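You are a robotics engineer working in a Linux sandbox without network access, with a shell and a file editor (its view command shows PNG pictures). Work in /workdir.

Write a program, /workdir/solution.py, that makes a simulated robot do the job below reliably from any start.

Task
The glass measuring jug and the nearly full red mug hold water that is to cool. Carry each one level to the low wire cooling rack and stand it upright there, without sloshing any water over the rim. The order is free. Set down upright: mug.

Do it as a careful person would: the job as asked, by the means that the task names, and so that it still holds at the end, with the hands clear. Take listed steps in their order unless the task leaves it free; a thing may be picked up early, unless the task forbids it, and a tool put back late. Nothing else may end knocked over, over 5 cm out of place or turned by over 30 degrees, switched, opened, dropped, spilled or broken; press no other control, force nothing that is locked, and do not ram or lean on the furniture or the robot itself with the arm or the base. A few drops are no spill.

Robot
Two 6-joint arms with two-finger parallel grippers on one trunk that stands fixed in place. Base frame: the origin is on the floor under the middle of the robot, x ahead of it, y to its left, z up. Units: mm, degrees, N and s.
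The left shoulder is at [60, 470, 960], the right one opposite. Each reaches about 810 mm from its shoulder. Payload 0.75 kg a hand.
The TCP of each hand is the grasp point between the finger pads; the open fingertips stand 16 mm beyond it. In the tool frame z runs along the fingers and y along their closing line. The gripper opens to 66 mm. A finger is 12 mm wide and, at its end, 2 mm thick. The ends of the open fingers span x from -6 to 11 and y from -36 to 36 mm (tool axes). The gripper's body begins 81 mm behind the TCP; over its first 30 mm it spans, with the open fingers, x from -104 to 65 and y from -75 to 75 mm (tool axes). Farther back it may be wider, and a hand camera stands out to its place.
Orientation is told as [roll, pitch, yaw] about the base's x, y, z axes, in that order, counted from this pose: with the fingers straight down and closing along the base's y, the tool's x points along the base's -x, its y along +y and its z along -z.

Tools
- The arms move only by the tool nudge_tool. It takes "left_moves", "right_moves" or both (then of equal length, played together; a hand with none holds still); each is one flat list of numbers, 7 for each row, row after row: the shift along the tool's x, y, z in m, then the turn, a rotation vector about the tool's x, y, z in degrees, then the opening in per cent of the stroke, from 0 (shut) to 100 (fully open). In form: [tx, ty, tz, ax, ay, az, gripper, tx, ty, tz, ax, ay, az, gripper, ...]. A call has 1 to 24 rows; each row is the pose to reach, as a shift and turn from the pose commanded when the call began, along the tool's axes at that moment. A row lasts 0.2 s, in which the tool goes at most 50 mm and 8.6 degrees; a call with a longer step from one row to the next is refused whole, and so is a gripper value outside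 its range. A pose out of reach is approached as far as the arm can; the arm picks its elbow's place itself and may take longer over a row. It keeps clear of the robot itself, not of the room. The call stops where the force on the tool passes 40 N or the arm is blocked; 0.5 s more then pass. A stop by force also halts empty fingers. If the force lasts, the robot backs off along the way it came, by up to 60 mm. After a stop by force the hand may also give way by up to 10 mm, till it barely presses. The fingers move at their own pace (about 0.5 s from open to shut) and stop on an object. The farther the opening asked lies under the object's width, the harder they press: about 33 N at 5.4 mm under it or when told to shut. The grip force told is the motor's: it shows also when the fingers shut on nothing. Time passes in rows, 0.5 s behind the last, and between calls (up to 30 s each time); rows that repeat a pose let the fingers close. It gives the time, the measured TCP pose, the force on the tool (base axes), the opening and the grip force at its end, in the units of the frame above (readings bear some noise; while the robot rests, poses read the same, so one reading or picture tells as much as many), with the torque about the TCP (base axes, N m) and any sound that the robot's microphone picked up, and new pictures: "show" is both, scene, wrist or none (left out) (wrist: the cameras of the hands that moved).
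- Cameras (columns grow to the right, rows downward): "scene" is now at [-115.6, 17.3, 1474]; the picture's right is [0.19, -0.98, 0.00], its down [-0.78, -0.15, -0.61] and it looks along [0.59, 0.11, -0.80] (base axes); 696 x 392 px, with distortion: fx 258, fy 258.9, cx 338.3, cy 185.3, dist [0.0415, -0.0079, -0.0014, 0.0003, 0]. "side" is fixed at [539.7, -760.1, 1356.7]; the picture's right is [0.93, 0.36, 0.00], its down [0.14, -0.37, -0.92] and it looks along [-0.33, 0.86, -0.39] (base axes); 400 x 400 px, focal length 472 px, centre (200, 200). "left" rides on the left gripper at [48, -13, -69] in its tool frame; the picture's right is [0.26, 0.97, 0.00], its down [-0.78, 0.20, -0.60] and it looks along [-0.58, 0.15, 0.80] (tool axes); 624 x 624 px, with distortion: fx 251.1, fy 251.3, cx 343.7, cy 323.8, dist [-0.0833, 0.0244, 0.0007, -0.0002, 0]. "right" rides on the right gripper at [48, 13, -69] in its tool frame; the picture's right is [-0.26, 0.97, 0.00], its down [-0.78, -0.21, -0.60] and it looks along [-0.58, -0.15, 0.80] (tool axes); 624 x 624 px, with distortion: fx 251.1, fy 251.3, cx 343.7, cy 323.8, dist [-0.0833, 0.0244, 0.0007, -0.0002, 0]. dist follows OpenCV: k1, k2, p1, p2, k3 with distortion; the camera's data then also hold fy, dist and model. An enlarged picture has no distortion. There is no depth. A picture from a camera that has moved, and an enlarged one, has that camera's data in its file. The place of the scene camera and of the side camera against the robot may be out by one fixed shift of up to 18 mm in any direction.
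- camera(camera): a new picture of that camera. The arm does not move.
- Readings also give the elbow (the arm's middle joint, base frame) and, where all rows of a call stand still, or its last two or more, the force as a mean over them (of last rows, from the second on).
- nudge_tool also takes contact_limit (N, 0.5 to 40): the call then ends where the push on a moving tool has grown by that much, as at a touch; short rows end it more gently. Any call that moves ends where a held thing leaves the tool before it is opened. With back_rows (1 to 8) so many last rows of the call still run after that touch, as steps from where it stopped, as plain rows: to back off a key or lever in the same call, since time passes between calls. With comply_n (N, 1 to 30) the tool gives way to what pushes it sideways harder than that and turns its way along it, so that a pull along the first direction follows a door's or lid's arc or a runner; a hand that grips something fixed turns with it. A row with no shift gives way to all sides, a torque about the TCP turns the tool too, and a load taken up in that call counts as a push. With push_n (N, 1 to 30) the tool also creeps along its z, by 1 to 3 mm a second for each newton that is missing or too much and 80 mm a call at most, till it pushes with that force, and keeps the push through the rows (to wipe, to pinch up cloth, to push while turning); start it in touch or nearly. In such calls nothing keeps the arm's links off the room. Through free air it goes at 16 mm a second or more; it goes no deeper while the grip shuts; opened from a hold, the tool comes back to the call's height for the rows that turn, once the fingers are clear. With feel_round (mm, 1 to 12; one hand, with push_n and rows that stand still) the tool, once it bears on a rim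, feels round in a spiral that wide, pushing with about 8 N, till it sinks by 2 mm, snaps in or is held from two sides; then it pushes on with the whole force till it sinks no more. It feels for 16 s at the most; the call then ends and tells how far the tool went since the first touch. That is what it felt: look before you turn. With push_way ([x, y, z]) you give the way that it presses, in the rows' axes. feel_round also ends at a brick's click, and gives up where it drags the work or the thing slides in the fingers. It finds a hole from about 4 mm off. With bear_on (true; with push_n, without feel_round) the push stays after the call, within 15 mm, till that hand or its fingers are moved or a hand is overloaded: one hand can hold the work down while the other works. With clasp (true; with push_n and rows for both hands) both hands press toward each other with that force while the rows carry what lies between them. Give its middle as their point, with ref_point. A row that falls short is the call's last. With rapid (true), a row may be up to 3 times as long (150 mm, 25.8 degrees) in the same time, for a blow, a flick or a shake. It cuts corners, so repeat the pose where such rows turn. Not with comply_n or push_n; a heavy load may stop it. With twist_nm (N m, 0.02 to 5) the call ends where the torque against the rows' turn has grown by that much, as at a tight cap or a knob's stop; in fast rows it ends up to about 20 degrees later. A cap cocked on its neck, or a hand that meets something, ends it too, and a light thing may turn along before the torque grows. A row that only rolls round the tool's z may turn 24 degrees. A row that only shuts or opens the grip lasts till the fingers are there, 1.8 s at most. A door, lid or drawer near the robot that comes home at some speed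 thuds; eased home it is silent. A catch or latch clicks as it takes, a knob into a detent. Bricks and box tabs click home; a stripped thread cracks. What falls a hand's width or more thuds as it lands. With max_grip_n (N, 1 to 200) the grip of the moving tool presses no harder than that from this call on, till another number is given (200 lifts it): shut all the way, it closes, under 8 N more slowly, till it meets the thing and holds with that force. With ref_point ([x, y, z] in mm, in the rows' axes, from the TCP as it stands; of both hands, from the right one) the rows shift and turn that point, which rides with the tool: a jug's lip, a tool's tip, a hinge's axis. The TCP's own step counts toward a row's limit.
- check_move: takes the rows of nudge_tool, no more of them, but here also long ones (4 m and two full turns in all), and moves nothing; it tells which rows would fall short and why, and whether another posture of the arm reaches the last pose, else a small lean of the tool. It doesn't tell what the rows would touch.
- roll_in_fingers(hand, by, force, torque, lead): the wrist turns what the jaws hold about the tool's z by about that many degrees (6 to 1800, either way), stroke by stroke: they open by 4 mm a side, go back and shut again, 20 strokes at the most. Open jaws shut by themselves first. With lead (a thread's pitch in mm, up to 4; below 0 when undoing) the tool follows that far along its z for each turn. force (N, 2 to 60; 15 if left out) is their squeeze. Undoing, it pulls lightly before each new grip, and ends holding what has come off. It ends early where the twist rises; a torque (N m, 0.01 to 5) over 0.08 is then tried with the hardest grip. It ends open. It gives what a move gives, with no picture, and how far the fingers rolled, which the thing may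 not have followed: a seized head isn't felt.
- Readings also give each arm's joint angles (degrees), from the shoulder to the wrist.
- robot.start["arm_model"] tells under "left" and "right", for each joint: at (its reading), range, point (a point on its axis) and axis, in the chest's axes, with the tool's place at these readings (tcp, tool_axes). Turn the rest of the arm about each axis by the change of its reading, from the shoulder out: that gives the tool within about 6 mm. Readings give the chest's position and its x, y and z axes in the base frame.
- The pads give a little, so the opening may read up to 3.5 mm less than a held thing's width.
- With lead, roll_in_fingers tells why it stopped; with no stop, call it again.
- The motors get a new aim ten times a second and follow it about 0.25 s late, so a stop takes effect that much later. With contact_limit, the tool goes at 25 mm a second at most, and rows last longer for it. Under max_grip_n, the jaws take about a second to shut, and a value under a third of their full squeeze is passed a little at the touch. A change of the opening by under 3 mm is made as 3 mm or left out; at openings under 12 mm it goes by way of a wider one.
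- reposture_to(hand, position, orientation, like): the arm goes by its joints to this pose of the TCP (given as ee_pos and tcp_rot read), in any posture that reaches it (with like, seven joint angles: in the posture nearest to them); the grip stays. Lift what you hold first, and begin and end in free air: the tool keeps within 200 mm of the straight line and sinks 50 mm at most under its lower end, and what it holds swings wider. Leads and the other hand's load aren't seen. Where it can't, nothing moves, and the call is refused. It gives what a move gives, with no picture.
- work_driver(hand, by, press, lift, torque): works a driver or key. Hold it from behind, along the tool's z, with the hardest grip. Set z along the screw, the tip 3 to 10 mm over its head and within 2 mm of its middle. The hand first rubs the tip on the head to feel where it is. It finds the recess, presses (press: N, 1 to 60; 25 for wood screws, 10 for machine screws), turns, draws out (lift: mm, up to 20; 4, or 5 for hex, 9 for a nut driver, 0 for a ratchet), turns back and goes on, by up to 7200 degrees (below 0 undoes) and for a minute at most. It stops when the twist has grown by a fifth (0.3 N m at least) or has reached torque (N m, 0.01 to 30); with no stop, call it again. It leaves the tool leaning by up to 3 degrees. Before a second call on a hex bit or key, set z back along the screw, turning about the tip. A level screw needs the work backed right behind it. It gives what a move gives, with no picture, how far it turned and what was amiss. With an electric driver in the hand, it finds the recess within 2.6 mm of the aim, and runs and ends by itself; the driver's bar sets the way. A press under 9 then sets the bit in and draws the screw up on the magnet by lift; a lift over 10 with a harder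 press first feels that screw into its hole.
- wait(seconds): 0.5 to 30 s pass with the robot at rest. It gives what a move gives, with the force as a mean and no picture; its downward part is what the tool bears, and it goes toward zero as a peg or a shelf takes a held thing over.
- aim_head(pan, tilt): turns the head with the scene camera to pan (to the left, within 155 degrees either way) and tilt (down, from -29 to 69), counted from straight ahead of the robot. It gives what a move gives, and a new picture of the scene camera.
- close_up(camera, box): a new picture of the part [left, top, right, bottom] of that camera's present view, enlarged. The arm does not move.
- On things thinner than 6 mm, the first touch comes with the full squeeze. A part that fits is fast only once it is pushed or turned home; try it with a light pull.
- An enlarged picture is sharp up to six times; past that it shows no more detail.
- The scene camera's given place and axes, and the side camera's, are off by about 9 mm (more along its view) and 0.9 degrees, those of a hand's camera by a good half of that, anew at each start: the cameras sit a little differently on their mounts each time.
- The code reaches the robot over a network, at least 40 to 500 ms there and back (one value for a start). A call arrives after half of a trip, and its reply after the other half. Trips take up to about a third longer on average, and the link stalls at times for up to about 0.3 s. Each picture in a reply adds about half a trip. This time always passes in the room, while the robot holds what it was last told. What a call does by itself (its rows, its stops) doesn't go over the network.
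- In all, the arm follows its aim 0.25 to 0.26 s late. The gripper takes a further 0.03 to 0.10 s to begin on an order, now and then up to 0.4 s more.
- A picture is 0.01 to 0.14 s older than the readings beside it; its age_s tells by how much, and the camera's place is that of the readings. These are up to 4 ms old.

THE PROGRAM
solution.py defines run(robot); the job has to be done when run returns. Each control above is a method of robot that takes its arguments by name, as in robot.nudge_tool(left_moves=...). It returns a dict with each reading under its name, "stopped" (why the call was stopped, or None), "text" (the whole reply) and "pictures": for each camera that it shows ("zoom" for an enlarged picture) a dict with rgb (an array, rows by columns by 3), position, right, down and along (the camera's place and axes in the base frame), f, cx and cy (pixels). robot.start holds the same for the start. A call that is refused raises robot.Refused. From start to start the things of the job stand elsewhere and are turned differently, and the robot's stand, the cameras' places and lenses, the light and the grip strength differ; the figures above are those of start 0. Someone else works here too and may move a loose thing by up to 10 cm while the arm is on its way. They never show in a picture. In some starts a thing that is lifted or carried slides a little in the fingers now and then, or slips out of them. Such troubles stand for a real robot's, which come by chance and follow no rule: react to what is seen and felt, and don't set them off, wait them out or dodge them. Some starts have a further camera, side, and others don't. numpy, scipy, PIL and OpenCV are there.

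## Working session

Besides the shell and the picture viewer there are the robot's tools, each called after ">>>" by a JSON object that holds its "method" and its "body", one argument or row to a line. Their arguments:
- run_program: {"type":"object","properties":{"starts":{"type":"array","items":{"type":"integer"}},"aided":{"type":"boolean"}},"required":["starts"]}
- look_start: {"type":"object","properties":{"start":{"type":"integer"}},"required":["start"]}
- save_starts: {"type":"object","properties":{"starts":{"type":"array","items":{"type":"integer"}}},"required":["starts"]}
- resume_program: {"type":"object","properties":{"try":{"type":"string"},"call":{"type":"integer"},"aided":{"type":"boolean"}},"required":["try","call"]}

Start 0 reads:
time: 0.0
left_ee_pos: [301.6, 186.6, 1120.7]
left_tcp_rot: [0.4, 0.3, 0.0]
left_contact_force: [0.3, -0.3, 0.1]
left_moment: [0.03, 0.04, 0.01]
left_finger_gap: 66.0
left_grasp_force: 0.1
left_joint angles: [49.6, 4.2, 0.0, 73.2, 0.0, 103.2, 49.5]
left_elbow: [113.1, 407.9, 1255.1]
right_ee_pos: [276.9, -86.5, 1118.9]
right_tcp_rot: [-0.7, 0.3, 0.1]
right_contact_force: [-0.4, -0.8, -1.4]
right_moment: [0.04, -0.01, 0.0]
right_finger_gap: 66.0
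right_grasp_force: 0.0
right_joint angles: [60.5, 20.3, 0.0, 50.7, 0.0, 109.8, 60.4]
right_elbow: [139.0, -331.0, 1221.0]
chest position: [0.0, -0.1, 960.1]
chest axes: [[1.0, -0.0002, 0.0], [0.0002, 1.0, 0.0], [0.0, 0.0, 1.0]]
head pan, tilt: [10.7, 52.7]
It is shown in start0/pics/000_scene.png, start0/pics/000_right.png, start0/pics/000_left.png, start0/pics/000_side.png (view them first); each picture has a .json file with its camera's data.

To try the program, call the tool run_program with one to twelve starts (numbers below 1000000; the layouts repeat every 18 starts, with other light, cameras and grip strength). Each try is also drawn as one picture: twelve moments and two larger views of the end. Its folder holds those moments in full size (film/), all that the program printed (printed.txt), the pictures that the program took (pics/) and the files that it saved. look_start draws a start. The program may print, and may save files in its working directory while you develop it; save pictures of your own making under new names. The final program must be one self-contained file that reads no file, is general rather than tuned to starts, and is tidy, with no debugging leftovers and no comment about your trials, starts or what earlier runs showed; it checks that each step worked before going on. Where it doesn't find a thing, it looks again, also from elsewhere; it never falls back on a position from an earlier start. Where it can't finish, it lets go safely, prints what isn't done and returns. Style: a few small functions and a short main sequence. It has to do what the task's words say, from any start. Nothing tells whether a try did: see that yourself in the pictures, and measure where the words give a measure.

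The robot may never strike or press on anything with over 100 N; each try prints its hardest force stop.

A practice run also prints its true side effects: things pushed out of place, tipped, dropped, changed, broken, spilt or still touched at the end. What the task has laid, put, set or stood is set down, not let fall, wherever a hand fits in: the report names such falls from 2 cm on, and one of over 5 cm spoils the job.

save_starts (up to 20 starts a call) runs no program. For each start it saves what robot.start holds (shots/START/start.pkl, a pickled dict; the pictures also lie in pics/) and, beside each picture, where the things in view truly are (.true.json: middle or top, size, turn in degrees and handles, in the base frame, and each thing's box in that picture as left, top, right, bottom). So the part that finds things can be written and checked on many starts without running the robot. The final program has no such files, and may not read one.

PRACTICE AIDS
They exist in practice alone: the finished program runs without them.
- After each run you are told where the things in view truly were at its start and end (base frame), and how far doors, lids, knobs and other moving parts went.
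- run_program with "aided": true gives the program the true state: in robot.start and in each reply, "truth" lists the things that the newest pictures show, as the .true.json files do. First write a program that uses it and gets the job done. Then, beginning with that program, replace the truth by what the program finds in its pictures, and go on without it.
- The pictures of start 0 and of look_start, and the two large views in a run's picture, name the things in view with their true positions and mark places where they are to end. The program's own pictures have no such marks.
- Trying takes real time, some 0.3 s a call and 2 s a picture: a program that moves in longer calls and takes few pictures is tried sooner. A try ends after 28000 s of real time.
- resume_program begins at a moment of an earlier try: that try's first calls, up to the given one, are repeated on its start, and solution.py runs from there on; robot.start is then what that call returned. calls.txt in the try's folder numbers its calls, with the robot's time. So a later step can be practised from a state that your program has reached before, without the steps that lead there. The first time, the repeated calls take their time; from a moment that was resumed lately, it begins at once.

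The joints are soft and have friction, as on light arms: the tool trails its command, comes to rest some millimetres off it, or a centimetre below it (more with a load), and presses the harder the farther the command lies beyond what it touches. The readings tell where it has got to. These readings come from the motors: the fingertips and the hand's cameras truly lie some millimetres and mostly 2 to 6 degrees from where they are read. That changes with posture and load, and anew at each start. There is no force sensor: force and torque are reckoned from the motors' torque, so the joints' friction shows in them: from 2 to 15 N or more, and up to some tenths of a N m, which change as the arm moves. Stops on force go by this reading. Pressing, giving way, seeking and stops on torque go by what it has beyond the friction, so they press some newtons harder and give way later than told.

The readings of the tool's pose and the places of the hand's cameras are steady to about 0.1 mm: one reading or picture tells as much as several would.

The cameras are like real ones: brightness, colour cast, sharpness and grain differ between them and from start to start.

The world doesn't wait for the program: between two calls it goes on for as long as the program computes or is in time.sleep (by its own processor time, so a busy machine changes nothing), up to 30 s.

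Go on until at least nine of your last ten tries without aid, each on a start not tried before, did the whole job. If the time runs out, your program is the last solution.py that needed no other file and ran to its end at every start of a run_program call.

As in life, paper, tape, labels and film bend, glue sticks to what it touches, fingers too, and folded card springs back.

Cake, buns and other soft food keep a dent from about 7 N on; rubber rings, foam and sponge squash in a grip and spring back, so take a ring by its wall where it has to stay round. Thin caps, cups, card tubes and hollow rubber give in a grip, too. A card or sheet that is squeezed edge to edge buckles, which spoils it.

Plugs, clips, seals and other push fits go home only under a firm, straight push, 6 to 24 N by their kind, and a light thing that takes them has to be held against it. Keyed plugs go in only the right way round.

```bash
cd /workdir; ls -laR . | head -50; for f in start0/pics/*.json; do echo $f; cat $f; echo; done; nproc; free -g; python3 -c "import cv2, scipy, numpy; print(cv2.__version__, scipy.__version__, numpy.__version__)"
```

```text
.:
total 16
drwxr-xr-x  4 agent agent 4096 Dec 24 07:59 .
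drwxr-xr-x 22 root  root  4096 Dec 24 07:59 ..
drwxr-xr-x  2 agent agent 4096 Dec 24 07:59 pics
drwxr-xr-x  3 agent agent 4096 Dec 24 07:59 start0

./pics:
total 8
drwxr-xr-x 2 agent agent 4096 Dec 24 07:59 .
drwxr-xr-x 4 agent agent 4096 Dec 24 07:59 ..

./start0:
total 12
drwxr-xr-x 3 agent agent 4096 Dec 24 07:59 .
drwxr-xr-x 4 agent agent 4096 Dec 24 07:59 ..
drwxr-xr-x 2 agent agent 4096 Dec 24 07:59 pics

./start0/pics:
total 1860
drwxr-xr-x 2 agent agent   4096 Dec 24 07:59 .
drwxr-xr-x 3 agent agent   4096 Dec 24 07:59 ..
-rw-r--r-- 1 agent agent    274 Jan  1  1970 000_left.json
-rw-r--r-- 1 agent agent 620276 Jan  1  1970 000_left.png
-rw-r--r-- 1 agent agent    276 Jan  1  1970 000_right.json
-rw-r--r-- 1 agent agent 544271 Jan  1  1970 000_right.png
-rw-r--r-- 1 agent agent    274 Jan  1  1970 000_scene.json
-rw-r--r-- 1 agent agent 426687 Jan  1  1970 000_scene.png
-rw-r--r-- 1 agent agent    196 Jan  1  1970 000_side.json
-rw-r--r-- 1 agent agent 280613 Jan  1  1970 000_side.png
start0/pics/000_left.json
{"position": [253.4, 174.3, 1190.3], "right": [-0.2535, 0.9673, 0.0079], "down": [0.7786, 0.1992, 0.5951], "along": [0.5741, 0.157, -0.8037], "f": 251.1, "cx": 343.7, "cy": 323.8, "fy": 251.3, "dist": [-0.0833, 0.0244, 0.0007, -0.0002, 0], "model": "radial", "age_s": 0.035}
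start0/pics/000_right.json
{"position": [229.6, -73.5, 1187.9], "right": [0.2563, 0.9665, -0.0124], "down": [0.779, -0.1989, 0.5947], "along": [0.5723, -0.1621, -0.8039], "f": 251.1, "cx": 343.7, "cy": 323.8, "fy": 251.3, "dist": [-0.0833, 0.0244, 0.0007, -0.0002, 0], "model": "radial", "age_s": 0.043}
start0/pics/000_scene.json
{"position": [-115.6, 17.3, 1474.0], "right": [0.1861, -0.9825, 0.0], "down": [-0.782, -0.1481, -0.6054], "along": [0.5948, 0.1127, -0.7959], "f": 258.0, "cx": 338.3, "cy": 185.3, "fy": 258.9, "dist": [0.0415, -0.0079, -0.0014, 0.0003, 0], "model": "radial", "age_s": 0.028}
start0/pics/000_side.json
{"position": [539.7, -760.1, 1356.7], "right": [0.9331, 0.3596, 0.0], "down": [0.1415, -0.3671, -0.9194], "along": [-0.3306, 0.8579, -0.3934], "f": 472.2, "cx": 200.0, "cy": 200.0, "age_s": 0.067}
2
               total        used        free      shared  buff/cache   available
Mem:               3           0           3           0           0           3
Swap:              0           0           0
4.12.0 1.16.1 2.3.5
```

View /workdir/start0/pics/000_scene.png

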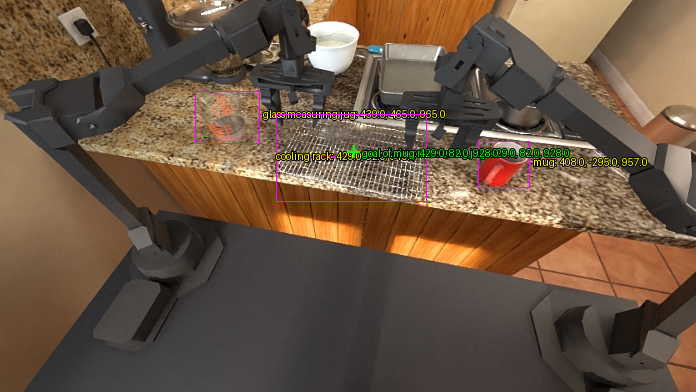

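View /workdir/start0/pics/000_right.png

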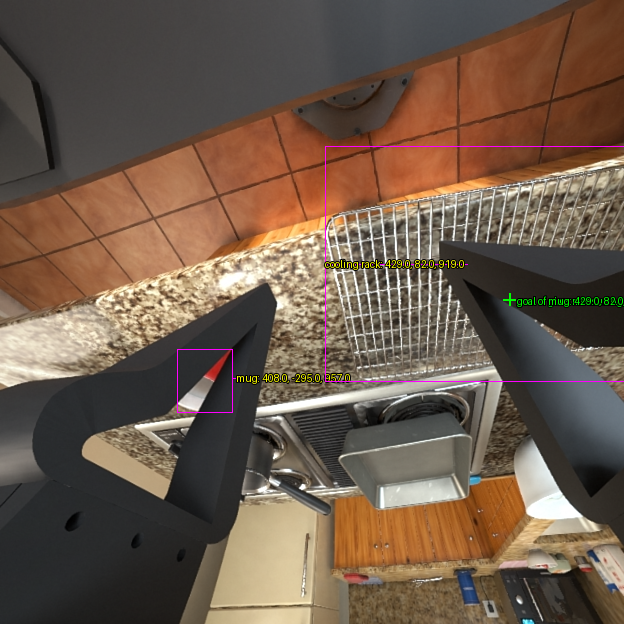

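View /workdir/start0/pics/000_left.png

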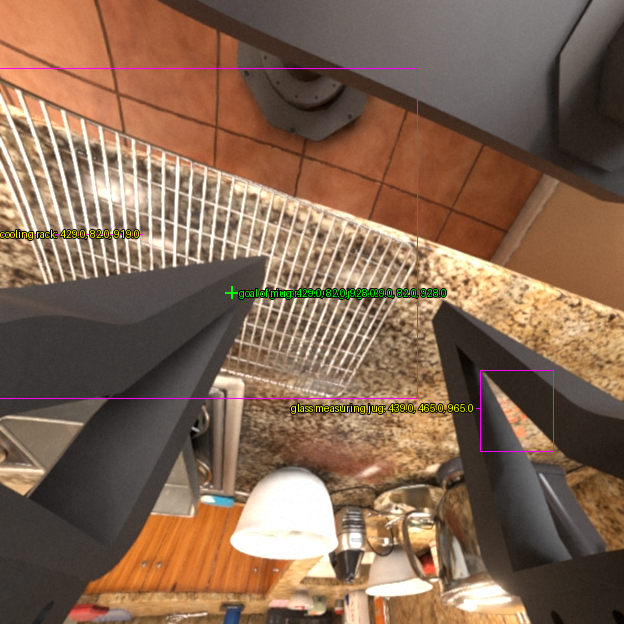

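View /workdir/start0/pics/000_side.png

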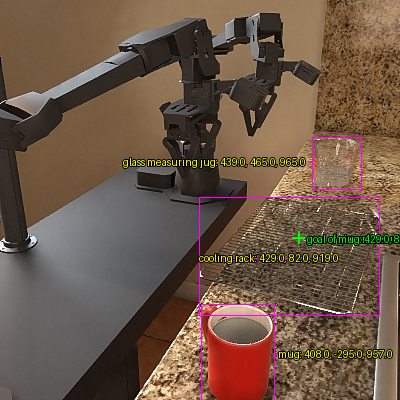

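>>> {"method": "save_starts", "body": {
  "starts": [0,1,2,3,4,5,6,7,8,9,10,11,12,13,14,15,16,17]
}}

```text
shots/0: start.pkl, pics/000_scene.true.json, pics/000_right.true.json, pics/000_left.true.json, pics/000_side.true.json
shots/1: start.pkl, pics/000_scene.true.json, pics/000_right.true.json, pics/000_left.true.json, pics/000_side.true.json
shots/2: start.pkl, pics/000_scene.true.json, pics/000_right.true.json, pics/000_left.true.json, pics/000_side.true.json
shots/3: start.pkl, pics/000_scene.true.json, pics/000_right.true.json, pics/000_left.true.json, pics/000_side.true.json
shots/4: start.pkl, pics/000_scene.true.json, pics/000_right.true.json, pics/000_left.true.json, pics/000_side.true.json
shots/5: start.pkl, pics/000_scene.true.json, pics/000_right.true.json, pics/000_left.true.json, pics/000_side.true.json
shots/6: start.pkl, pics/000_scene.true.json, pics/000_right.true.json, pics/000_left.true.json, pics/000_side.true.json
shots/7: start.pkl, pics/000_scene.true.json, pics/000_right.true.json, pics/000_left.true.json, pics/000_side.true.json
shots/8: start.pkl, pics/000_scene.true.json, pics/000_right.true.json, pics/000_left.true.json, pics/000_side.true.json
shots/9: start.pkl, pics/000_scene.true.json, pics/000_right.true.json, pics/000_left.true.json, pics/000_side.true.json
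shots/10: start.pkl, pics/000_scene.true.json, pics/000_right.true.json, pics/000_left.true.json, pics/000_side.true.json
shots/11: start.pkl, pics/000_scene.true.json, pics/000_right.true.json, pics/000_left.true.json, pics/000_side.true.json
shots/12: start.pkl, pics/000_scene.true.json, pics/000_right.true.json, pics/000_left.true.json, pics/000_side.true.json
shots/13: start.pkl, pics/000_scene.true.json, pics/000_right.true.json, pics/000_left.true.json, pics/000_side.true.json
shots/14: start.pkl, pics/000_scene.true.json, pics/000_right.true.json, pics/000_left.true.json, pics/000_side.true.json
shots/15: start.pkl, pics/000_scene.true.json, pics/000_right.true.json, pics/000_left.true.json, pics/000_side.true.json
shots/16: start.pkl, pics/000_scene.true.json, pics/000_right.true.json, pics/000_left.true.json, pics/000_side.true.json
shots/17: start.pkl, pics/000_scene.true.json, pics/000_right.true.json, pics/000_left.true.json, pics/000_side.true.json
```

```bash
cd /workdir; ls shots/0 shots/0/pics; cat shots/0/pics/000_scene.true.json; echo; python3 -c "
import pickle
s=pickle.load(open('shots/0/start.pkl','rb'))
for k,v in s.items():
    if k=='pictures':
        for c,p in v.items(): print(c,{a:(b if a!='rgb' else b.shape) for a,b in p.items()})
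    else: print(k,':',v)
"
```

```text
shots/0:
pics
start.pkl

shots/0/pics:
000_left.json
000_left.png
000_left.true.json
000_right.json
000_right.png
000_right.true.json
000_scene.json
000_scene.png
000_scene.true.json
000_side.json
000_side.png
000_side.true.json
{"time_s": 0.0, "things": [{"name": "glass measuring jug", "centre": [439.0, 465.0, 965.0], "size": [176.0, 124.0, 111.0], "yaw": 78.0, "tilt": 0, "foot_top_z": [910.0, 1021.0], "box": [195, 91, 259, 143]}, {"name": "cooling rack", "top": [429.0, 82.0, 928.0], "size": [380.0, 240.0], "yaw": -94.0}, {"name": "mug", "centre": [408.0, -295.0, 957.0], "size": [116.0, 78.0, 95.0], "yaw": 147.0, "tilt": 0, "foot_top_z": [910.0, 1005.0], "handles": [[363.0, -266.0, 965.0]], "box": [478, 141, 529, 187]}, {"name": "cooling rack", "centre": [429.0, 82.0, 919.0], "size": [400.0, 260.0, 18.0], "yaw": -94.0, "tilt": 0, "foot_top_z": [910.0, 928.0], "box": [276, 114, 426, 201]}]}
stopped : None
text : time: 0.0
left_ee_pos: [301.6, 186.6, 1120.7]
left_tcp_rot: [0.4, 0.3, 0.0]
left_contact_force: [0.3, -0.3, 0.1]
left_moment: [0.03, 0.04, 0.01]
left_finger_gap: 66.0
left_grasp_force: 0.1
left_joint angles: [49.6, 4.2, 0.0, 73.2, 0.0, 103.2, 49.5]
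left_elbow: [113.1, 407.9, 1255.1]
right_ee_pos: [276.9, -86.5, 1118.9]
right_tcp_rot: [-0.7, 0.3, 0.1]
right_contact_force: [-0.4, -0.8, -1.4]
right_moment: [0.04, -0.01, 0.0]
right_finger_gap: 66.0
right_grasp_force: 0.0
right_joint angles: [60.5, 20.3, 0.0, 50.7, 0.0, 109.8, 60.4]
right_elbow: [139.0, -331.0, 1221.0]
chest position: [0.0, -0.1, 960.1]
chest axes: [[1.0, -0.0002, 0.0], [0.0002, 1.0, 0.0], [0.0, 0.0, 1.0]]
head pan, tilt: [10.7, 52.7]
time : 0.0
left_ee_pos : [301.6, 186.6, 1120.7]
left_tcp_rot : [0.4, 0.3, 0.0]
left_contact_force : [0.3, -0.3, 0.1]
left_moment : [0.03, 0.04, 0.01]
left_finger_gap : 66.0
left_grasp_force : 0.1
left_joint angles : [49.6, 4.2, 0.0, 73.2, 0.0, 103.2, 49.5]
left_elbow : [113.1, 407.9, 1255.1]
right_ee_pos : [276.9, -86.5, 1118.9]
right_tcp_rot : [-0.7, 0.3, 0.1]
right_contact_force : [-0.4, -0.8, -1.4]
right_moment : [0.04, -0.01, 0.0]
right_finger_gap : 66.0
right_grasp_force : 0.0
right_joint angles : [60.5, 20.3, 0.0, 50.7, 0.0, 109.8, 60.4]
right_elbow : [139.0, -331.0, 1221.0]
chest position : [0.0, -0.1, 960.1]
chest axes : [[1.0, -0.0002, 0.0], [0.0002, 1.0, 0.0], [0.0, 0.0, 1.0]]
head pan, tilt : [10.7, 52.7]
scene {'position': array([-115.6,   17.3, 1474. ]), 'right': array([ 0.1861, -0.9825,  0.    ]), 'down': array([-0.782 , -0.1481, -0.6054]), 'along': array([ 0.5948,  0.1127, -0.7959]), 'f': 258.0, 'cx': 338.3, 'cy': 185.3, 'fy': 258.9, 'dist': array([ 0.0415, -0.0079, -0.0014,  0.0003,  0.    ]), 'model': 'radial', 'age_s': 0.028, 'rgb': (392, 696, 3)}
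right {'position': array([ 229.6,  -73.5, 1187.9]), 'right': array([ 0.2563,  0.9665, -0.0124]), 'down': array([ 0.779 , -0.1989,  0.5947]), 'along': array([ 0.5723, -0.1621, -0.8039]), 'f': 251.1, 'cx': 343.7, 'cy': 323.8, 'fy': 251.3, 'dist': array([-0.0833,  0.0244,  0.0007, -0.0002,  0.    ]), 'model': 'radial', 'age_s': 0.043, 'rgb': (624, 624, 3)}
left {'position': array([ 253.4,  174.3, 1190.3]), 'right': array([-0.2535,  0.9673,  0.0079]), 'down': array([0.7786, 0.1992, 0.5951]), 'along': array([ 0.5741,  0.157 , -0.8037]), 'f': 251.1, 'cx': 343.7, 'cy': 323.8, 'fy': 251.3, 'dist': array([-0.0833,  0.0244,  0.0007, -0.0002,  0.    ]), 'model': 'radial', 'age_s': 0.035, 'rgb': (624, 624, 3)}
side {'position': array([ 539.7, -760.1, 1356.7]), 'right': array([0.9331, 0.3596, 0.    ]), 'down': array([ 0.1415, -0.3671, -0.9194]), 'along': array([-0.3306,  0.8579, -0.3934]), 'f': 472.2, 'cx': 200.0, 'cy': 200.0, 'age_s': 0.067, 'rgb': (400, 400, 3)}
arm_model : {'left': {'at': [49.58, 4.18, 0.0, 73.17, -0.03, 103.16, 49.51], 'range': [[-175.0, 175.0], [-104.0, 70.0], [0.0, 0.0], [2.0, 178.0], [-175.0, 175.0], [-105.0, 126.0], [-175.0, 175.0]], 'point': [[60.0, 470.0, -48.0], [60.0, 470.0, 0.0], [60.0, 470.0, 0.0], [112.7, 408.1, 294.9], [239.2, 259.6, 338.7], [302.5, 185.3, 360.6], [301.9, 186.0, 255.8]], 'axis': [[0.0, 0.0, -1.0], [0.7613, 0.6483, 0.0], [0.0, 0.0, 0.0], [0.7613, 0.6483, 0.0], [-0.6326, 0.7429, -0.219], [0.7613, 0.6484, 0.0005], [0.0053, -0.0071, 1.0]], 'slides': [False, False, False, False, False, False, False], 'tcp': [301.5, 186.7, 160.8], 'tool_axes': [[-1.0, 0.0004, 0.0045], [0.0004, 1.0, 0.007], [-0.0045, 0.0071, -1.0]]}, 'right': {'at': [60.52, 20.29, 0.0, 50.67, 0.0, 109.82, 60.36], 'range': [[-175.0, 175.0], [-104.0, 70.0], [0.0, 0.0], [2.0, 178.0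], [-175.0, 175.0], [-105.0, 126.0], [-175.0, 175.0]], 'point': [[60.0, -470.0, -48.1], [60.0, -470.0, 0.0], [60.0, -470.0, 0.0], [138.7, -330.8, 260.7], [231.7, -166.2, 326.0], [278.3, -83.9, 358.6], [277.6, -85.2, 253.8]], 'axis': [[0.0, 0.0, 1.0], [-0.8705, 0.4922, 0.0], [0.0, 0.0, 0.0], [-0.8705, 0.4922, 0.0], [0.4653, 0.8229, 0.3262], [-0.8705, 0.4921, 0.0001], [-0.0068, -0.0119, -0.9999]], 'slides': [False, False, False, False, False, False, False], 'tcp': [277.0, -86.3, 158.9], 'tool_axes': [[-1.0, -0.0019, 0.006], [-0.002, 0.9999, -0.0119], [-0.006, -0.0119, -0.9999]]}}
```

```bash
cd /workdir; python3 -c "
import pickle,json
for i in range(18):
    s=pickle.load(open(f'shots/{i}/start.pkl','rb'))
    print(i,list(s['pictures']),s['left_ee_pos'],s['right_ee_pos'],s.get('chest position'),s.get('head pan, tilt'), s['pictures']['scene']['position'])
    t=json.load(open(f'shots/{i}/pics/000_scene.true.json'))
    print('   ',t)
"
```

```text
0 ['scene', 'right', 'left', 'side'] [301.6, 186.6, 1120.7] [276.9, -86.5, 1118.9] [0.0, -0.1, 960.1] [10.7, 52.7] [-115.6   17.3 1474. ]
    {'time_s': 0.0, 'things': [{'name': 'glass measuring jug', 'centre': [439.0, 465.0, 965.0], 'size': [176.0, 124.0, 111.0], 'yaw': 78.0, 'tilt': 0, 'foot_top_z': [910.0, 1021.0], 'box': [195, 91, 259, 143]}, {'name': 'cooling rack', 'top': [429.0, 82.0, 928.0], 'size': [380.0, 240.0], 'yaw': -94.0}, {'name': 'mug', 'centre': [408.0, -295.0, 957.0], 'size': [116.0, 78.0, 95.0], 'yaw': 147.0, 'tilt': 0, 'foot_top_z': [910.0, 1005.0], 'handles': [[363.0, -266.0, 965.0]], 'box': [478, 141, 529, 187]}, {'name': 'cooling rack', 'centre': [429.0, 82.0, 919.0], 'size': [400.0, 260.0, 18.0], 'yaw': -94.0, 'tilt': 0, 'foot_top_z': [910.0, 928.0], 'box': [276, 114, 426, 201]}]}
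1 ['scene', 'right', 'left', 'side'] [296.3, 296.2, 1161.1] [300.6, -470.5, 1158.1] [-0.0, 0.1, 960.0] [19.5, 40.0] [-104.6   36.2 1496.5]
    {'time_s': 0.0, 'things': [{'name': 'glass measuring jug', 'centre': [365.0, 503.0, 965.0], 'size': [176.0, 124.0, 111.0], 'yaw': 108.0, 'tilt': 0, 'foot_top_z': [910.0, 1021.0], 'box': [199, 171, 267, 223]}, {'name': 'cooling rack', 'top': [374.0, 133.0, 928.0], 'size': [380.0, 240.0], 'yaw': -85.0}, {'name': 'mug', 'centre': [440.0, -171.0, 957.0], 'size': [116.0, 78.0, 95.0], 'yaw': -123.0, 'tilt': 0, 'foot_top_z': [910.0, 1005.0], 'handles': [[411.0, -216.0, 965.0]], 'box': [455, 210, 507, 257]}, {'name': 'cooling rack', 'centre': [374.0, 133.0, 919.0], 'size': [400.0, 260.0, 18.0], 'yaw': -85.0, 'tilt': 0, 'foot_top_z': [910.0, 928.0], 'box': [273, 194, 436, 296]}, {'name': 'near left burner knob', 'centre': [621.0, -569.0, 926.0], 'handles': [[621.0, -569.0, 934.0]], 'moves': 'turns', 'axis': [0.0, 0.0, 1.0], 'pivot': [621.0, -569.0, 910.0], 'now': 0.0, 'shut_open': [0.0, 200.0], 'box': [625, 225, 646, 242]}, {'name': 'milk pan', 'centre': [710.0, -365.0, 973.0], 'size': [288.0, 145.0, 98.0], 'yaw': 45.0, 'tilt': 0, 'foot_top_z': [924.0, 1022.0], 'handles': [[768.0, -302.0, 1000.0]], 'box': [508, 148, 611, 229]}]}
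2 ['scene', 'right', 'left', 'side'] [278.8, 80.3, 1119.0] [266.4, -115.1, 1119.4] [0.1, -0.1, 959.9] [10.8, 38.8] [ -99.2   20.6 1498.8]
    {'time_s': 0.0, 'things': [{'name': 'glass measuring jug', 'centre': [373.0, 383.0, 965.0], 'size': [176.0, 124.0, 111.0], 'yaw': -104.0, 'tilt': 0, 'foot_top_z': [910.0, 1021.0], 'box': [203, 189, 260, 248]}, {'name': 'cooling rack', 'top': [436.0, -29.0, 928.0], 'size': [380.0, 240.0], 'yaw': 103.0}, {'name': 'mug', 'centre': [524.0, -373.0, 957.0], 'size': [116.0, 78.0, 95.0], 'yaw': 170.0, 'tilt': 0, 'foot_top_z': [910.0, 1005.0], 'handles': [[472.0, -363.0, 965.0]], 'box': [509, 194, 559, 238]}, {'name': 'cooling rack', 'centre': [436.0, -29.0, 919.0], 'size': [400.0, 260.0, 18.0], 'yaw': 103.0, 'tilt': 0, 'foot_top_z': [910.0, 928.0], 'box': [315, 200, 488, 281]}]}
3 ['scene', 'right', 'left', 'side'] [308.9, 173.4, 1120.1] [279.3, -78.9, 1119.5] [0.0, -0.1, 959.9] [13.7, 40.0] [-101.5   25.7 1496.6]
    {'time_s': 0.0, 'things': [{'name': 'glass measuring jug', 'centre': [392.0, 449.0, 965.0], 'size': [176.0, 124.0, 111.0], 'yaw': 135.0, 'tilt': 0, 'foot_top_z': [910.0, 1021.0], 'box': [174, 168, 257, 230]}, {'name': 'cooling rack', 'top': [403.0, 30.0, 928.0], 'size': [380.0, 240.0], 'yaw': -87.0}, {'name': 'mug', 'centre': [467.0, -265.0, 957.0], 'size': [116.0, 78.0, 95.0], 'yaw': -5.0, 'tilt': 0, 'foot_top_z': [910.0, 1005.0], 'handles': [[520.0, -270.0, 965.0]], 'box': [497, 210, 553, 265]}, {'name': 'cooling rack', 'centre': [403.0, 30.0, 919.0], 'size': [400.0, 260.0, 18.0], 'yaw': -87.0, 'tilt': 0, 'foot_top_z': [910.0, 928.0], 'box': [291, 191, 483, 305]}]}
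4 ['scene', 'right', 'left', 'side'] [262.0, 126.2, 1119.6] [274.2, -94.2, 1119.5] [0.2, 0.2, 960.1] [11.8, 46.2] [-107.5   20.8 1485.1]
    {'time_s': 0.0, 'things': [{'name': 'glass measuring jug', 'centre': [480.0, 365.0, 965.0], 'size': [176.0, 124.0, 111.0], 'yaw': 160.0, 'tilt': 0, 'foot_top_z': [910.0, 1021.0], 'box': [235, 128, 279, 177]}, {'name': 'cooling rack', 'top': [450.0, 0.0, 928.0], 'size': [380.0, 240.0], 'yaw': -90.0}, {'name': 'mug', 'centre': [370.0, -313.0, 957.0], 'size': [116.0, 78.0, 95.0], 'yaw': -171.0, 'tilt': 0, 'foot_top_z': [910.0, 1005.0], 'handles': [[317.0, -321.0, 965.0]], 'box': [475, 183, 524, 233]}, {'name': 'cooling rack', 'centre': [450.0, 0.0, 919.0], 'size': [400.0, 260.0, 18.0], 'yaw': -90.0, 'tilt': 0, 'foot_top_z': [910.0, 928.0], 'box': [304, 152, 451, 228]}]}
5 ['scene', 'right', 'left', 'side'] [280.0, 76.3, 1118.8] [306.7, -177.1, 1120.5] [-0.0, 0.1, 960.1] [5.8, 36.5] [ -95.6   11.3 1503.2]
    {'time_s': 0.0, 'things': [{'name': 'glass measuring jug', 'centre': [429.0, 334.0, 965.0], 'size': [176.0, 124.0, 111.0], 'yaw': 162.0, 'tilt': 0, 'foot_top_z': [910.0, 1021.0], 'box': [201, 195, 259, 254]}, {'name': 'cooling rack', 'top': [392.0, 9.0, 928.0], 'size': [380.0, 240.0], 'yaw': -95.0}, {'name': 'mug', 'centre': [449.0, -438.0, 957.0], 'size': [116.0, 78.0, 95.0], 'yaw': -159.0, 'tilt': 0, 'foot_top_z': [910.0, 1005.0], 'handles': [[399.0, -457.0, 965.0]], 'box': [497, 212, 548, 259]}, {'name': 'cooling rack', 'centre': [392.0, 9.0, 919.0], 'size': [400.0, 260.0, 18.0], 'yaw': -95.0, 'tilt': 0, 'foot_top_z': [910.0, 928.0], 'box': [264, 211, 432, 311]}]}
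6 ['scene', 'right', 'left', 'side'] [267.6, 111.9, 1150.4] [280.2, -74.2, 1119.1] [-0.0, -0.1, 959.9] [11.7, 45.0] [-106.1   20.8 1487.2]
    {'time_s': 0.0, 'things': [{'name': 'glass measuring jug', 'centre': [390.0, 424.0, 965.0], 'size': [176.0, 124.0, 111.0], 'yaw': 9.0, 'tilt': 0, 'foot_top_z': [910.0, 1021.0], 'box': [214, 136, 262, 200]}, {'name': 'cooling rack', 'top': [469.0, 24.0, 928.0], 'size': [380.0, 240.0], 'yaw': 93.0}, {'name': 'mug', 'centre': [408.0, -329.0, 957.0], 'size': [116.0, 78.0, 95.0], 'yaw': -89.0, 'tilt': 0, 'foot_top_z': [910.0, 1005.0], 'handles': [[409.0, -382.0, 965.0]], 'box': [487, 182, 547, 228]}, {'name': 'cooling rack', 'centre': [469.0, 24.0, 919.0], 'size': [400.0, 260.0, 18.0], 'yaw': 93.0, 'tilt': 0, 'foot_top_z': [910.0, 928.0], 'box': [307, 147, 454, 223]}]}
7 ['scene', 'right', 'left', 'side'] [281.0, 622.5, 1113.9] [295.6, -194.3, 1120.2] [-0.1, -0.1, 960.0] [6.4, 39.1] [ -98.2   12.3 1498.2]
    {'time_s': 0.0, 'things': [{'name': 'glass measuring jug', 'centre': [458.0, 317.0, 965.0], 'size': [176.0, 124.0, 111.0], 'yaw': 63.0, 'tilt': 0, 'foot_top_z': [910.0, 1021.0], 'box': [214, 168, 278, 226]}, {'name': 'cooling rack', 'top': [453.0, -72.0, 928.0], 'size': [380.0, 240.0], 'yaw': -99.0}, {'name': 'mug', 'centre': [523.0, -404.0, 957.0], 'size': [116.0, 78.0, 95.0], 'yaw': 74.0, 'tilt': 0, 'foot_top_z': [910.0, 1005.0], 'handles': [[537.0, -352.0, 965.0]], 'box': [508, 189, 568, 232]}, {'name': 'cooling rack', 'centre': [453.0, -72.0, 919.0], 'size': [400.0, 260.0, 18.0], 'yaw': -99.0, 'tilt': 0, 'foot_top_z': [910.0, 928.0], 'box': [310, 182, 485, 287]}, {'name': 'stand mixer plug', 'centre': [640.0, 828.0, 1090.0], 'size': [36.0, 40.0, 43.0], 'yaw': 0.0, 'tilt': 90, 'foot_top_z': [1070.0, 1110.0], 'box': [82, 106, 103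, 126]}, {'name': 'stand mixer speed dial', 'centre': [705.0, 662.0, 1080.0], 'handles': [[703.0, 662.0, 1080.0]], 'moves': 'turns', 'axis': [1.0, 0.0, 0.0], 'pivot': [710.0, 662.0, 1080.0], 'now': 0.0, 'shut_open': [0.0, 180.0], 'box': [152, 105, 165, 117]}]}
8 ['scene', 'right', 'left', 'side'] [239.9, 669.1, 1115.9] [269.8, -106.4, 1119.7] [-0.2, 0.1, 960.0] [-0.6, 46.3] [-1.054e+02 -1.100e+00  1.485e+03]
    {'time_s': 0.0, 'things': [{'name': 'glass measuring jug', 'centre': [517.0, 370.0, 965.0], 'size': [176.0, 124.0, 111.0], 'yaw': 90.0, 'tilt': 0, 'foot_top_z': [910.0, 1021.0], 'box': [115, 119, 208, 185]}, {'name': 'cooling rack', 'top': [435.0, 34.0, 928.0], 'size': [380.0, 240.0], 'yaw': -77.0}, {'name': 'mug', 'centre': [511.0, -264.0, 957.0], 'size': [116.0, 78.0, 95.0], 'yaw': -92.0, 'tilt': 0, 'foot_top_z': [910.0, 1005.0], 'handles': [[509.0, -317.0, 965.0]], 'box': [411, 138, 463, 177]}, {'name': 'cooling rack', 'centre': [435.0, 34.0, 919.0], 'size': [400.0, 260.0, 18.0], 'yaw': -77.0, 'tilt': 0, 'foot_top_z': [910.0, 928.0], 'box': [220, 145, 413, 254]}]}
9 ['scene', 'right', 'left', 'side'] [322.1, 268.0, 1120.6] [287.4, -40.9, 1121.2] [0.1, -0.1, 960.0] [11.8, 55.1] [-119.2   18.3 1470.3]
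    {'time_s': 0.0, 'things': [{'name': 'glass measuring jug', 'centre': [432.0, 469.0, 965.0], 'size': [176.0, 124.0, 111.0], 'yaw': 163.0, 'tilt': 0, 'foot_top_z': [910.0, 1021.0], 'box': [193, 80, 254, 137]}, {'name': 'cooling rack', 'top': [445.0, 116.0, 928.0], 'size': [380.0, 240.0], 'yaw': 97.0}, {'name': 'mug', 'centre': [521.0, -227.0, 957.0], 'size': [116.0, 78.0, 95.0], 'yaw': -16.0, 'tilt': 0, 'foot_top_z': [910.0, 1005.0], 'handles': [[573.0, -242.0, 965.0]], 'box': [455, 101, 499, 146]}, {'name': 'cooling rack', 'centre': [445.0, 116.0, 919.0], 'size': [400.0, 260.0, 18.0], 'yaw': 97.0, 'tilt': 0, 'foot_top_z': [910.0, 928.0], 'box': [273, 99, 424, 172]}]}
10 ['scene', 'right', 'left', 'side'] [261.0, 126.9, 1119.6] [276.1, -86.6, 1119.1] [0.0, 0.0, 960.1] [5.8, 48.2] [-108.3    9.9 1481.7]
    {'time_s': 0.0, 'things': [{'name': 'glass measuring jug', 'centre': [446.0, 437.0, 965.0], 'size': [176.0, 124.0, 111.0], 'yaw': 74.0, 'tilt': 0, 'foot_top_z': [910.0, 1021.0], 'box': [151, 108, 228, 170]}, {'name': 'cooling rack', 'top': [400.0, 50.0, 928.0], 'size': [380.0, 240.0], 'yaw': -90.0}, {'name': 'mug', 'centre': [490.0, -307.0, 957.0], 'size': [116.0, 78.0, 95.0], 'yaw': -84.0, 'tilt': 0, 'foot_top_z': [910.0, 1005.0], 'handles': [[495.0, -360.0, 965.0]], 'box': [465, 133, 522, 183]}, {'name': 'cooling rack', 'centre': [400.0, 50.0, 919.0], 'size': [400.0, 260.0, 18.0], 'yaw': -90.0, 'tilt': 0, 'foot_top_z': [910.0, 928.0], 'box': [251, 140, 434, 235]}]}
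11 ['scene', 'right', 'left', 'side'] [273.9, 96.9, 1140.6] [268.7, -109.7, 1141.2] [0.0, -0.2, 960.0] [4.1, 47.3] [-106.9    7.2 1483.2]
    {'time_s': 0.0, 'things': [{'name': 'glass measuring jug', 'centre': [446.0, 316.0, 965.0], 'size': [176.0, 124.0, 111.0], 'yaw': 82.0, 'tilt': 0, 'foot_top_z': [910.0, 1021.0], 'box': [178, 119, 262, 185]}, {'name': 'cooling rack', 'top': [394.0, -42.0, 928.0], 'size': [380.0, 240.0], 'yaw': -74.0}, {'name': 'mug', 'centre': [311.0, -346.0, 957.0], 'size': [116.0, 78.0, 95.0], 'yaw': -86.0, 'tilt': 0, 'foot_top_z': [910.0, 1005.0], 'handles': [[315.0, -399.0, 965.0]], 'box': [500, 186, 575, 248]}, {'name': 'cooling rack', 'centre': [394.0, -42.0, 919.0], 'size': [400.0, 260.0, 18.0], 'yaw': -74.0, 'tilt': 0, 'foot_top_z': [910.0, 928.0], 'box': [284, 142, 487, 257]}]}
12 ['scene', 'right', 'left', 'side'] [264.9, 119.8, 1143.8] [269.6, -106.7, 1119.3] [-0.1, -0.0, 959.9] [6.0, 49.0] [-109.5   10.3 1480.2]
    {'time_s': 0.0, 'things': [{'name': 'glass measuring jug', 'centre': [398.0, 459.0, 965.0], 'size': [176.0, 124.0, 111.0], 'yaw': -13.0, 'tilt': 0, 'foot_top_z': [910.0, 1021.0], 'box': [161, 124, 221, 191]}, {'name': 'cooling rack', 'top': [397.0, -25.0, 928.0], 'size': [380.0, 240.0], 'yaw': 85.0}, {'name': 'mug', 'centre': [363.0, -299.0, 957.0], 'size': [116.0, 78.0, 95.0], 'yaw': 9.0, 'tilt': 0, 'foot_top_z': [910.0, 1005.0], 'handles': [[416.0, -291.0, 965.0]], 'box': [468, 168, 520, 222]}, {'name': 'cooling rack', 'centre': [397.0, -25.0, 919.0], 'size': [400.0, 260.0, 18.0], 'yaw': 85.0, 'tilt': 0, 'foot_top_z': [910.0, 928.0], 'box': [287, 144, 453, 236]}]}
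13 ['scene', 'right', 'left', 'side'] [293.3, 198.2, 1121.1] [281.9, -69.5, 1119.3] [0.1, 0.0, 959.9] [4.4, 44.5] [-103.7    8.  1488.1]
    {'time_s': 0.0, 'things': [{'name': 'glass measuring jug', 'centre': [425.0, 399.0, 965.0], 'size': [176.0, 124.0, 111.0], 'yaw': 107.0, 'tilt': 0, 'foot_top_z': [910.0, 1021.0], 'box': [173, 148, 249, 200]}, {'name': 'cooling rack', 'top': [383.0, 66.0, 928.0], 'size': [380.0, 240.0], 'yaw': 97.0}, {'name': 'mug', 'centre': [310.0, -273.0, 957.0], 'size': [116.0, 78.0, 95.0], 'yaw': -56.0, 'tilt': 0, 'foot_top_z': [910.0, 1005.0], 'handles': [[340.0, -317.0, 965.0]], 'box': [430, 201, 476, 248]}, {'name': 'cooling rack', 'centre': [383.0, 66.0, 919.0], 'size': [400.0, 260.0, 18.0], 'yaw': 97.0, 'tilt': 0, 'foot_top_z': [910.0, 928.0], 'box': [250, 170, 403, 243]}]}
14 ['scene', 'right', 'left', 'side'] [259.1, 131.3, 1120.2] [279.8, -77.9, 1119.4] [-0.0, -0.0, 959.8] [6.0, 47.1] [-107.    10.5 1483.6]
    {'time_s': 0.0, 'things': [{'name': 'glass measuring jug', 'centre': [437.0, 417.0, 965.0], 'size': [176.0, 124.0, 111.0], 'yaw': 34.0, 'tilt': 0, 'foot_top_z': [910.0, 1021.0], 'box': [167, 130, 224, 195]}, {'name': 'cooling rack', 'top': [450.0, 50.0, 928.0], 'size': [380.0, 240.0], 'yaw': -90.0}, {'name': 'mug', 'centre': [388.0, -315.0, 957.0], 'size': [116.0, 78.0, 95.0], 'yaw': -174.0, 'tilt': 0, 'foot_top_z': [910.0, 1005.0], 'handles': [[335.0, -321.0, 965.0]], 'box': [462, 170, 510, 220]}, {'name': 'cooling rack', 'centre': [450.0, 50.0, 919.0], 'size': [400.0, 260.0, 18.0], 'yaw': -90.0, 'tilt': 0, 'foot_top_z': [910.0, 928.0], 'box': [256, 151, 416, 226]}]}
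15 ['scene', 'right', 'left', 'side'] [260.7, 127.2, 1146.9] [278.4, -82.6, 1118.9] [0.1, -0.0, 960.0] [4.6, 43.6] [-102.7    8.4 1489.8]
    {'time_s': 0.0, 'things': [{'name': 'glass measuring jug', 'centre': [457.0, 381.0, 965.0], 'size': [176.0, 124.0, 111.0], 'yaw': -123.0, 'tilt': 0, 'foot_top_z': [910.0, 1021.0], 'box': [171, 144, 232, 206]}, {'name': 'cooling rack', 'top': [450.0, 50.0, 928.0], 'size': [380.0, 240.0], 'yaw': -90.0}, {'name': 'mug', 'centre': [417.0, -279.0, 957.0], 'size': [116.0, 78.0, 95.0], 'yaw': -69.0, 'tilt': 0, 'foot_top_z': [910.0, 1005.0], 'handles': [[437.0, -329.0, 965.0]], 'box': [451, 177, 506, 230]}, {'name': 'cooling rack', 'centre': [450.0, 50.0, 919.0], 'size': [400.0, 260.0, 18.0], 'yaw': -90.0, 'tilt': 0, 'foot_top_z': [910.0, 928.0], 'box': [244, 158, 423, 243]}]}
16 ['scene', 'right', 'left', 'side'] [306.4, 285.2, 1179.1] [300.4, -469.9, 1158.6] [0.0, -0.2, 959.8] [13.1, 42.7] [-104.    24.  1491.5]
    {'time_s': 0.0, 'things': [{'name': 'glass measuring jug', 'centre': [350.0, 535.0, 965.0], 'size': [176.0, 124.0, 111.0], 'yaw': -78.0, 'tilt': 0, 'foot_top_z': [910.0, 1021.0], 'box': [133, 147, 207, 210]}, {'name': 'cooling rack', 'top': [400.0, 140.0, 928.0], 'size': [380.0, 240.0], 'yaw': 73.0}, {'name': 'mug', 'centre': [308.0, -159.0, 957.0], 'size': [116.0, 78.0, 95.0], 'yaw': 175.0, 'tilt': 0, 'foot_top_z': [910.0, 1005.0], 'handles': [[255.0, -155.0, 965.0]], 'box': [442, 216, 495, 276]}, {'name': 'cooling rack', 'centre': [400.0, 140.0, 919.0], 'size': [400.0, 260.0, 18.0], 'yaw': 73.0, 'tilt': 0, 'foot_top_z': [910.0, 928.0], 'box': [240, 153, 427, 282]}, {'name': 'near left burner knob', 'centre': [621.0, -569.0, 926.0], 'handles': [[621.0, -569.0, 934.0]], 'moves': 'turns', 'axis': [0.0, 0.0, 1.0], 'pivot': [621.0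, -569.0, 910.0], 'now': 0.0, 'shut_open': [0.0, 200.0], 'box': [612, 183, 631, 200]}, {'name': 'milk pan', 'centre': [710.0, -365.0, 973.0], 'size': [288.0, 145.0, 98.0], 'yaw': 45.0, 'tilt': 0, 'foot_top_z': [924.0, 1022.0], 'handles': [[768.0, -302.0, 1000.0]], 'box': [494, 107, 598, 191]}]}
17 ['scene', 'right', 'left', 'side'] [263.3, 645.9, 1113.1] [260.8, -126.1, 1120.1] [-0.2, 0.1, 960.0] [-5.2, 48.7] [-108.9   -8.9 1480.8]
    {'time_s': 0.0, 'things': [{'name': 'glass measuring jug', 'centre': [550.0, 345.0, 965.0], 'size': [176.0, 124.0, 111.0], 'yaw': -111.0, 'tilt': 0, 'foot_top_z': [910.0, 1021.0], 'box': [156, 110, 218, 166]}, {'name': 'cooling rack', 'top': [468.0, -15.0, 928.0], 'size': [380.0, 240.0], 'yaw': -92.0}, {'name': 'mug', 'centre': [455.0, -329.0, 957.0], 'size': [116.0, 78.0, 95.0], 'yaw': 27.0, 'tilt': 0, 'foot_top_z': [910.0, 1005.0], 'handles': [[502.0, -304.0, 965.0]], 'box': [417, 133, 455, 177]}, {'name': 'cooling rack', 'centre': [468.0, -15.0, 919.0], 'size': [400.0, 260.0, 18.0], 'yaw': -92.0, 'tilt': 0, 'foot_top_z': [910.0, 928.0], 'box': [240, 133, 394, 202]}]}
```

```bash
cd /workdir; mkdir -p my; python3 -c "
import pickle,json,numpy as np,cv2
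ims=[]
for i in range(18):
    s=pickle.load(open(f'shots/{i}/start.pkl','rb'))
    im=s['pictures']['scene']['rgb'].copy()
    cv2.putText(im,str(i),(10,380),0,1,(255,255,0),2)
    ims.append(im)
for k in range(3):
    m=np.vstack([np.hstack(ims[6*k+2*j:6*k+2*j+2]) for j in range(3)])
    cv2.imwrite(f'my/scenes{k}.png',m[...,::-1])
"
```

```text
(no output)
```

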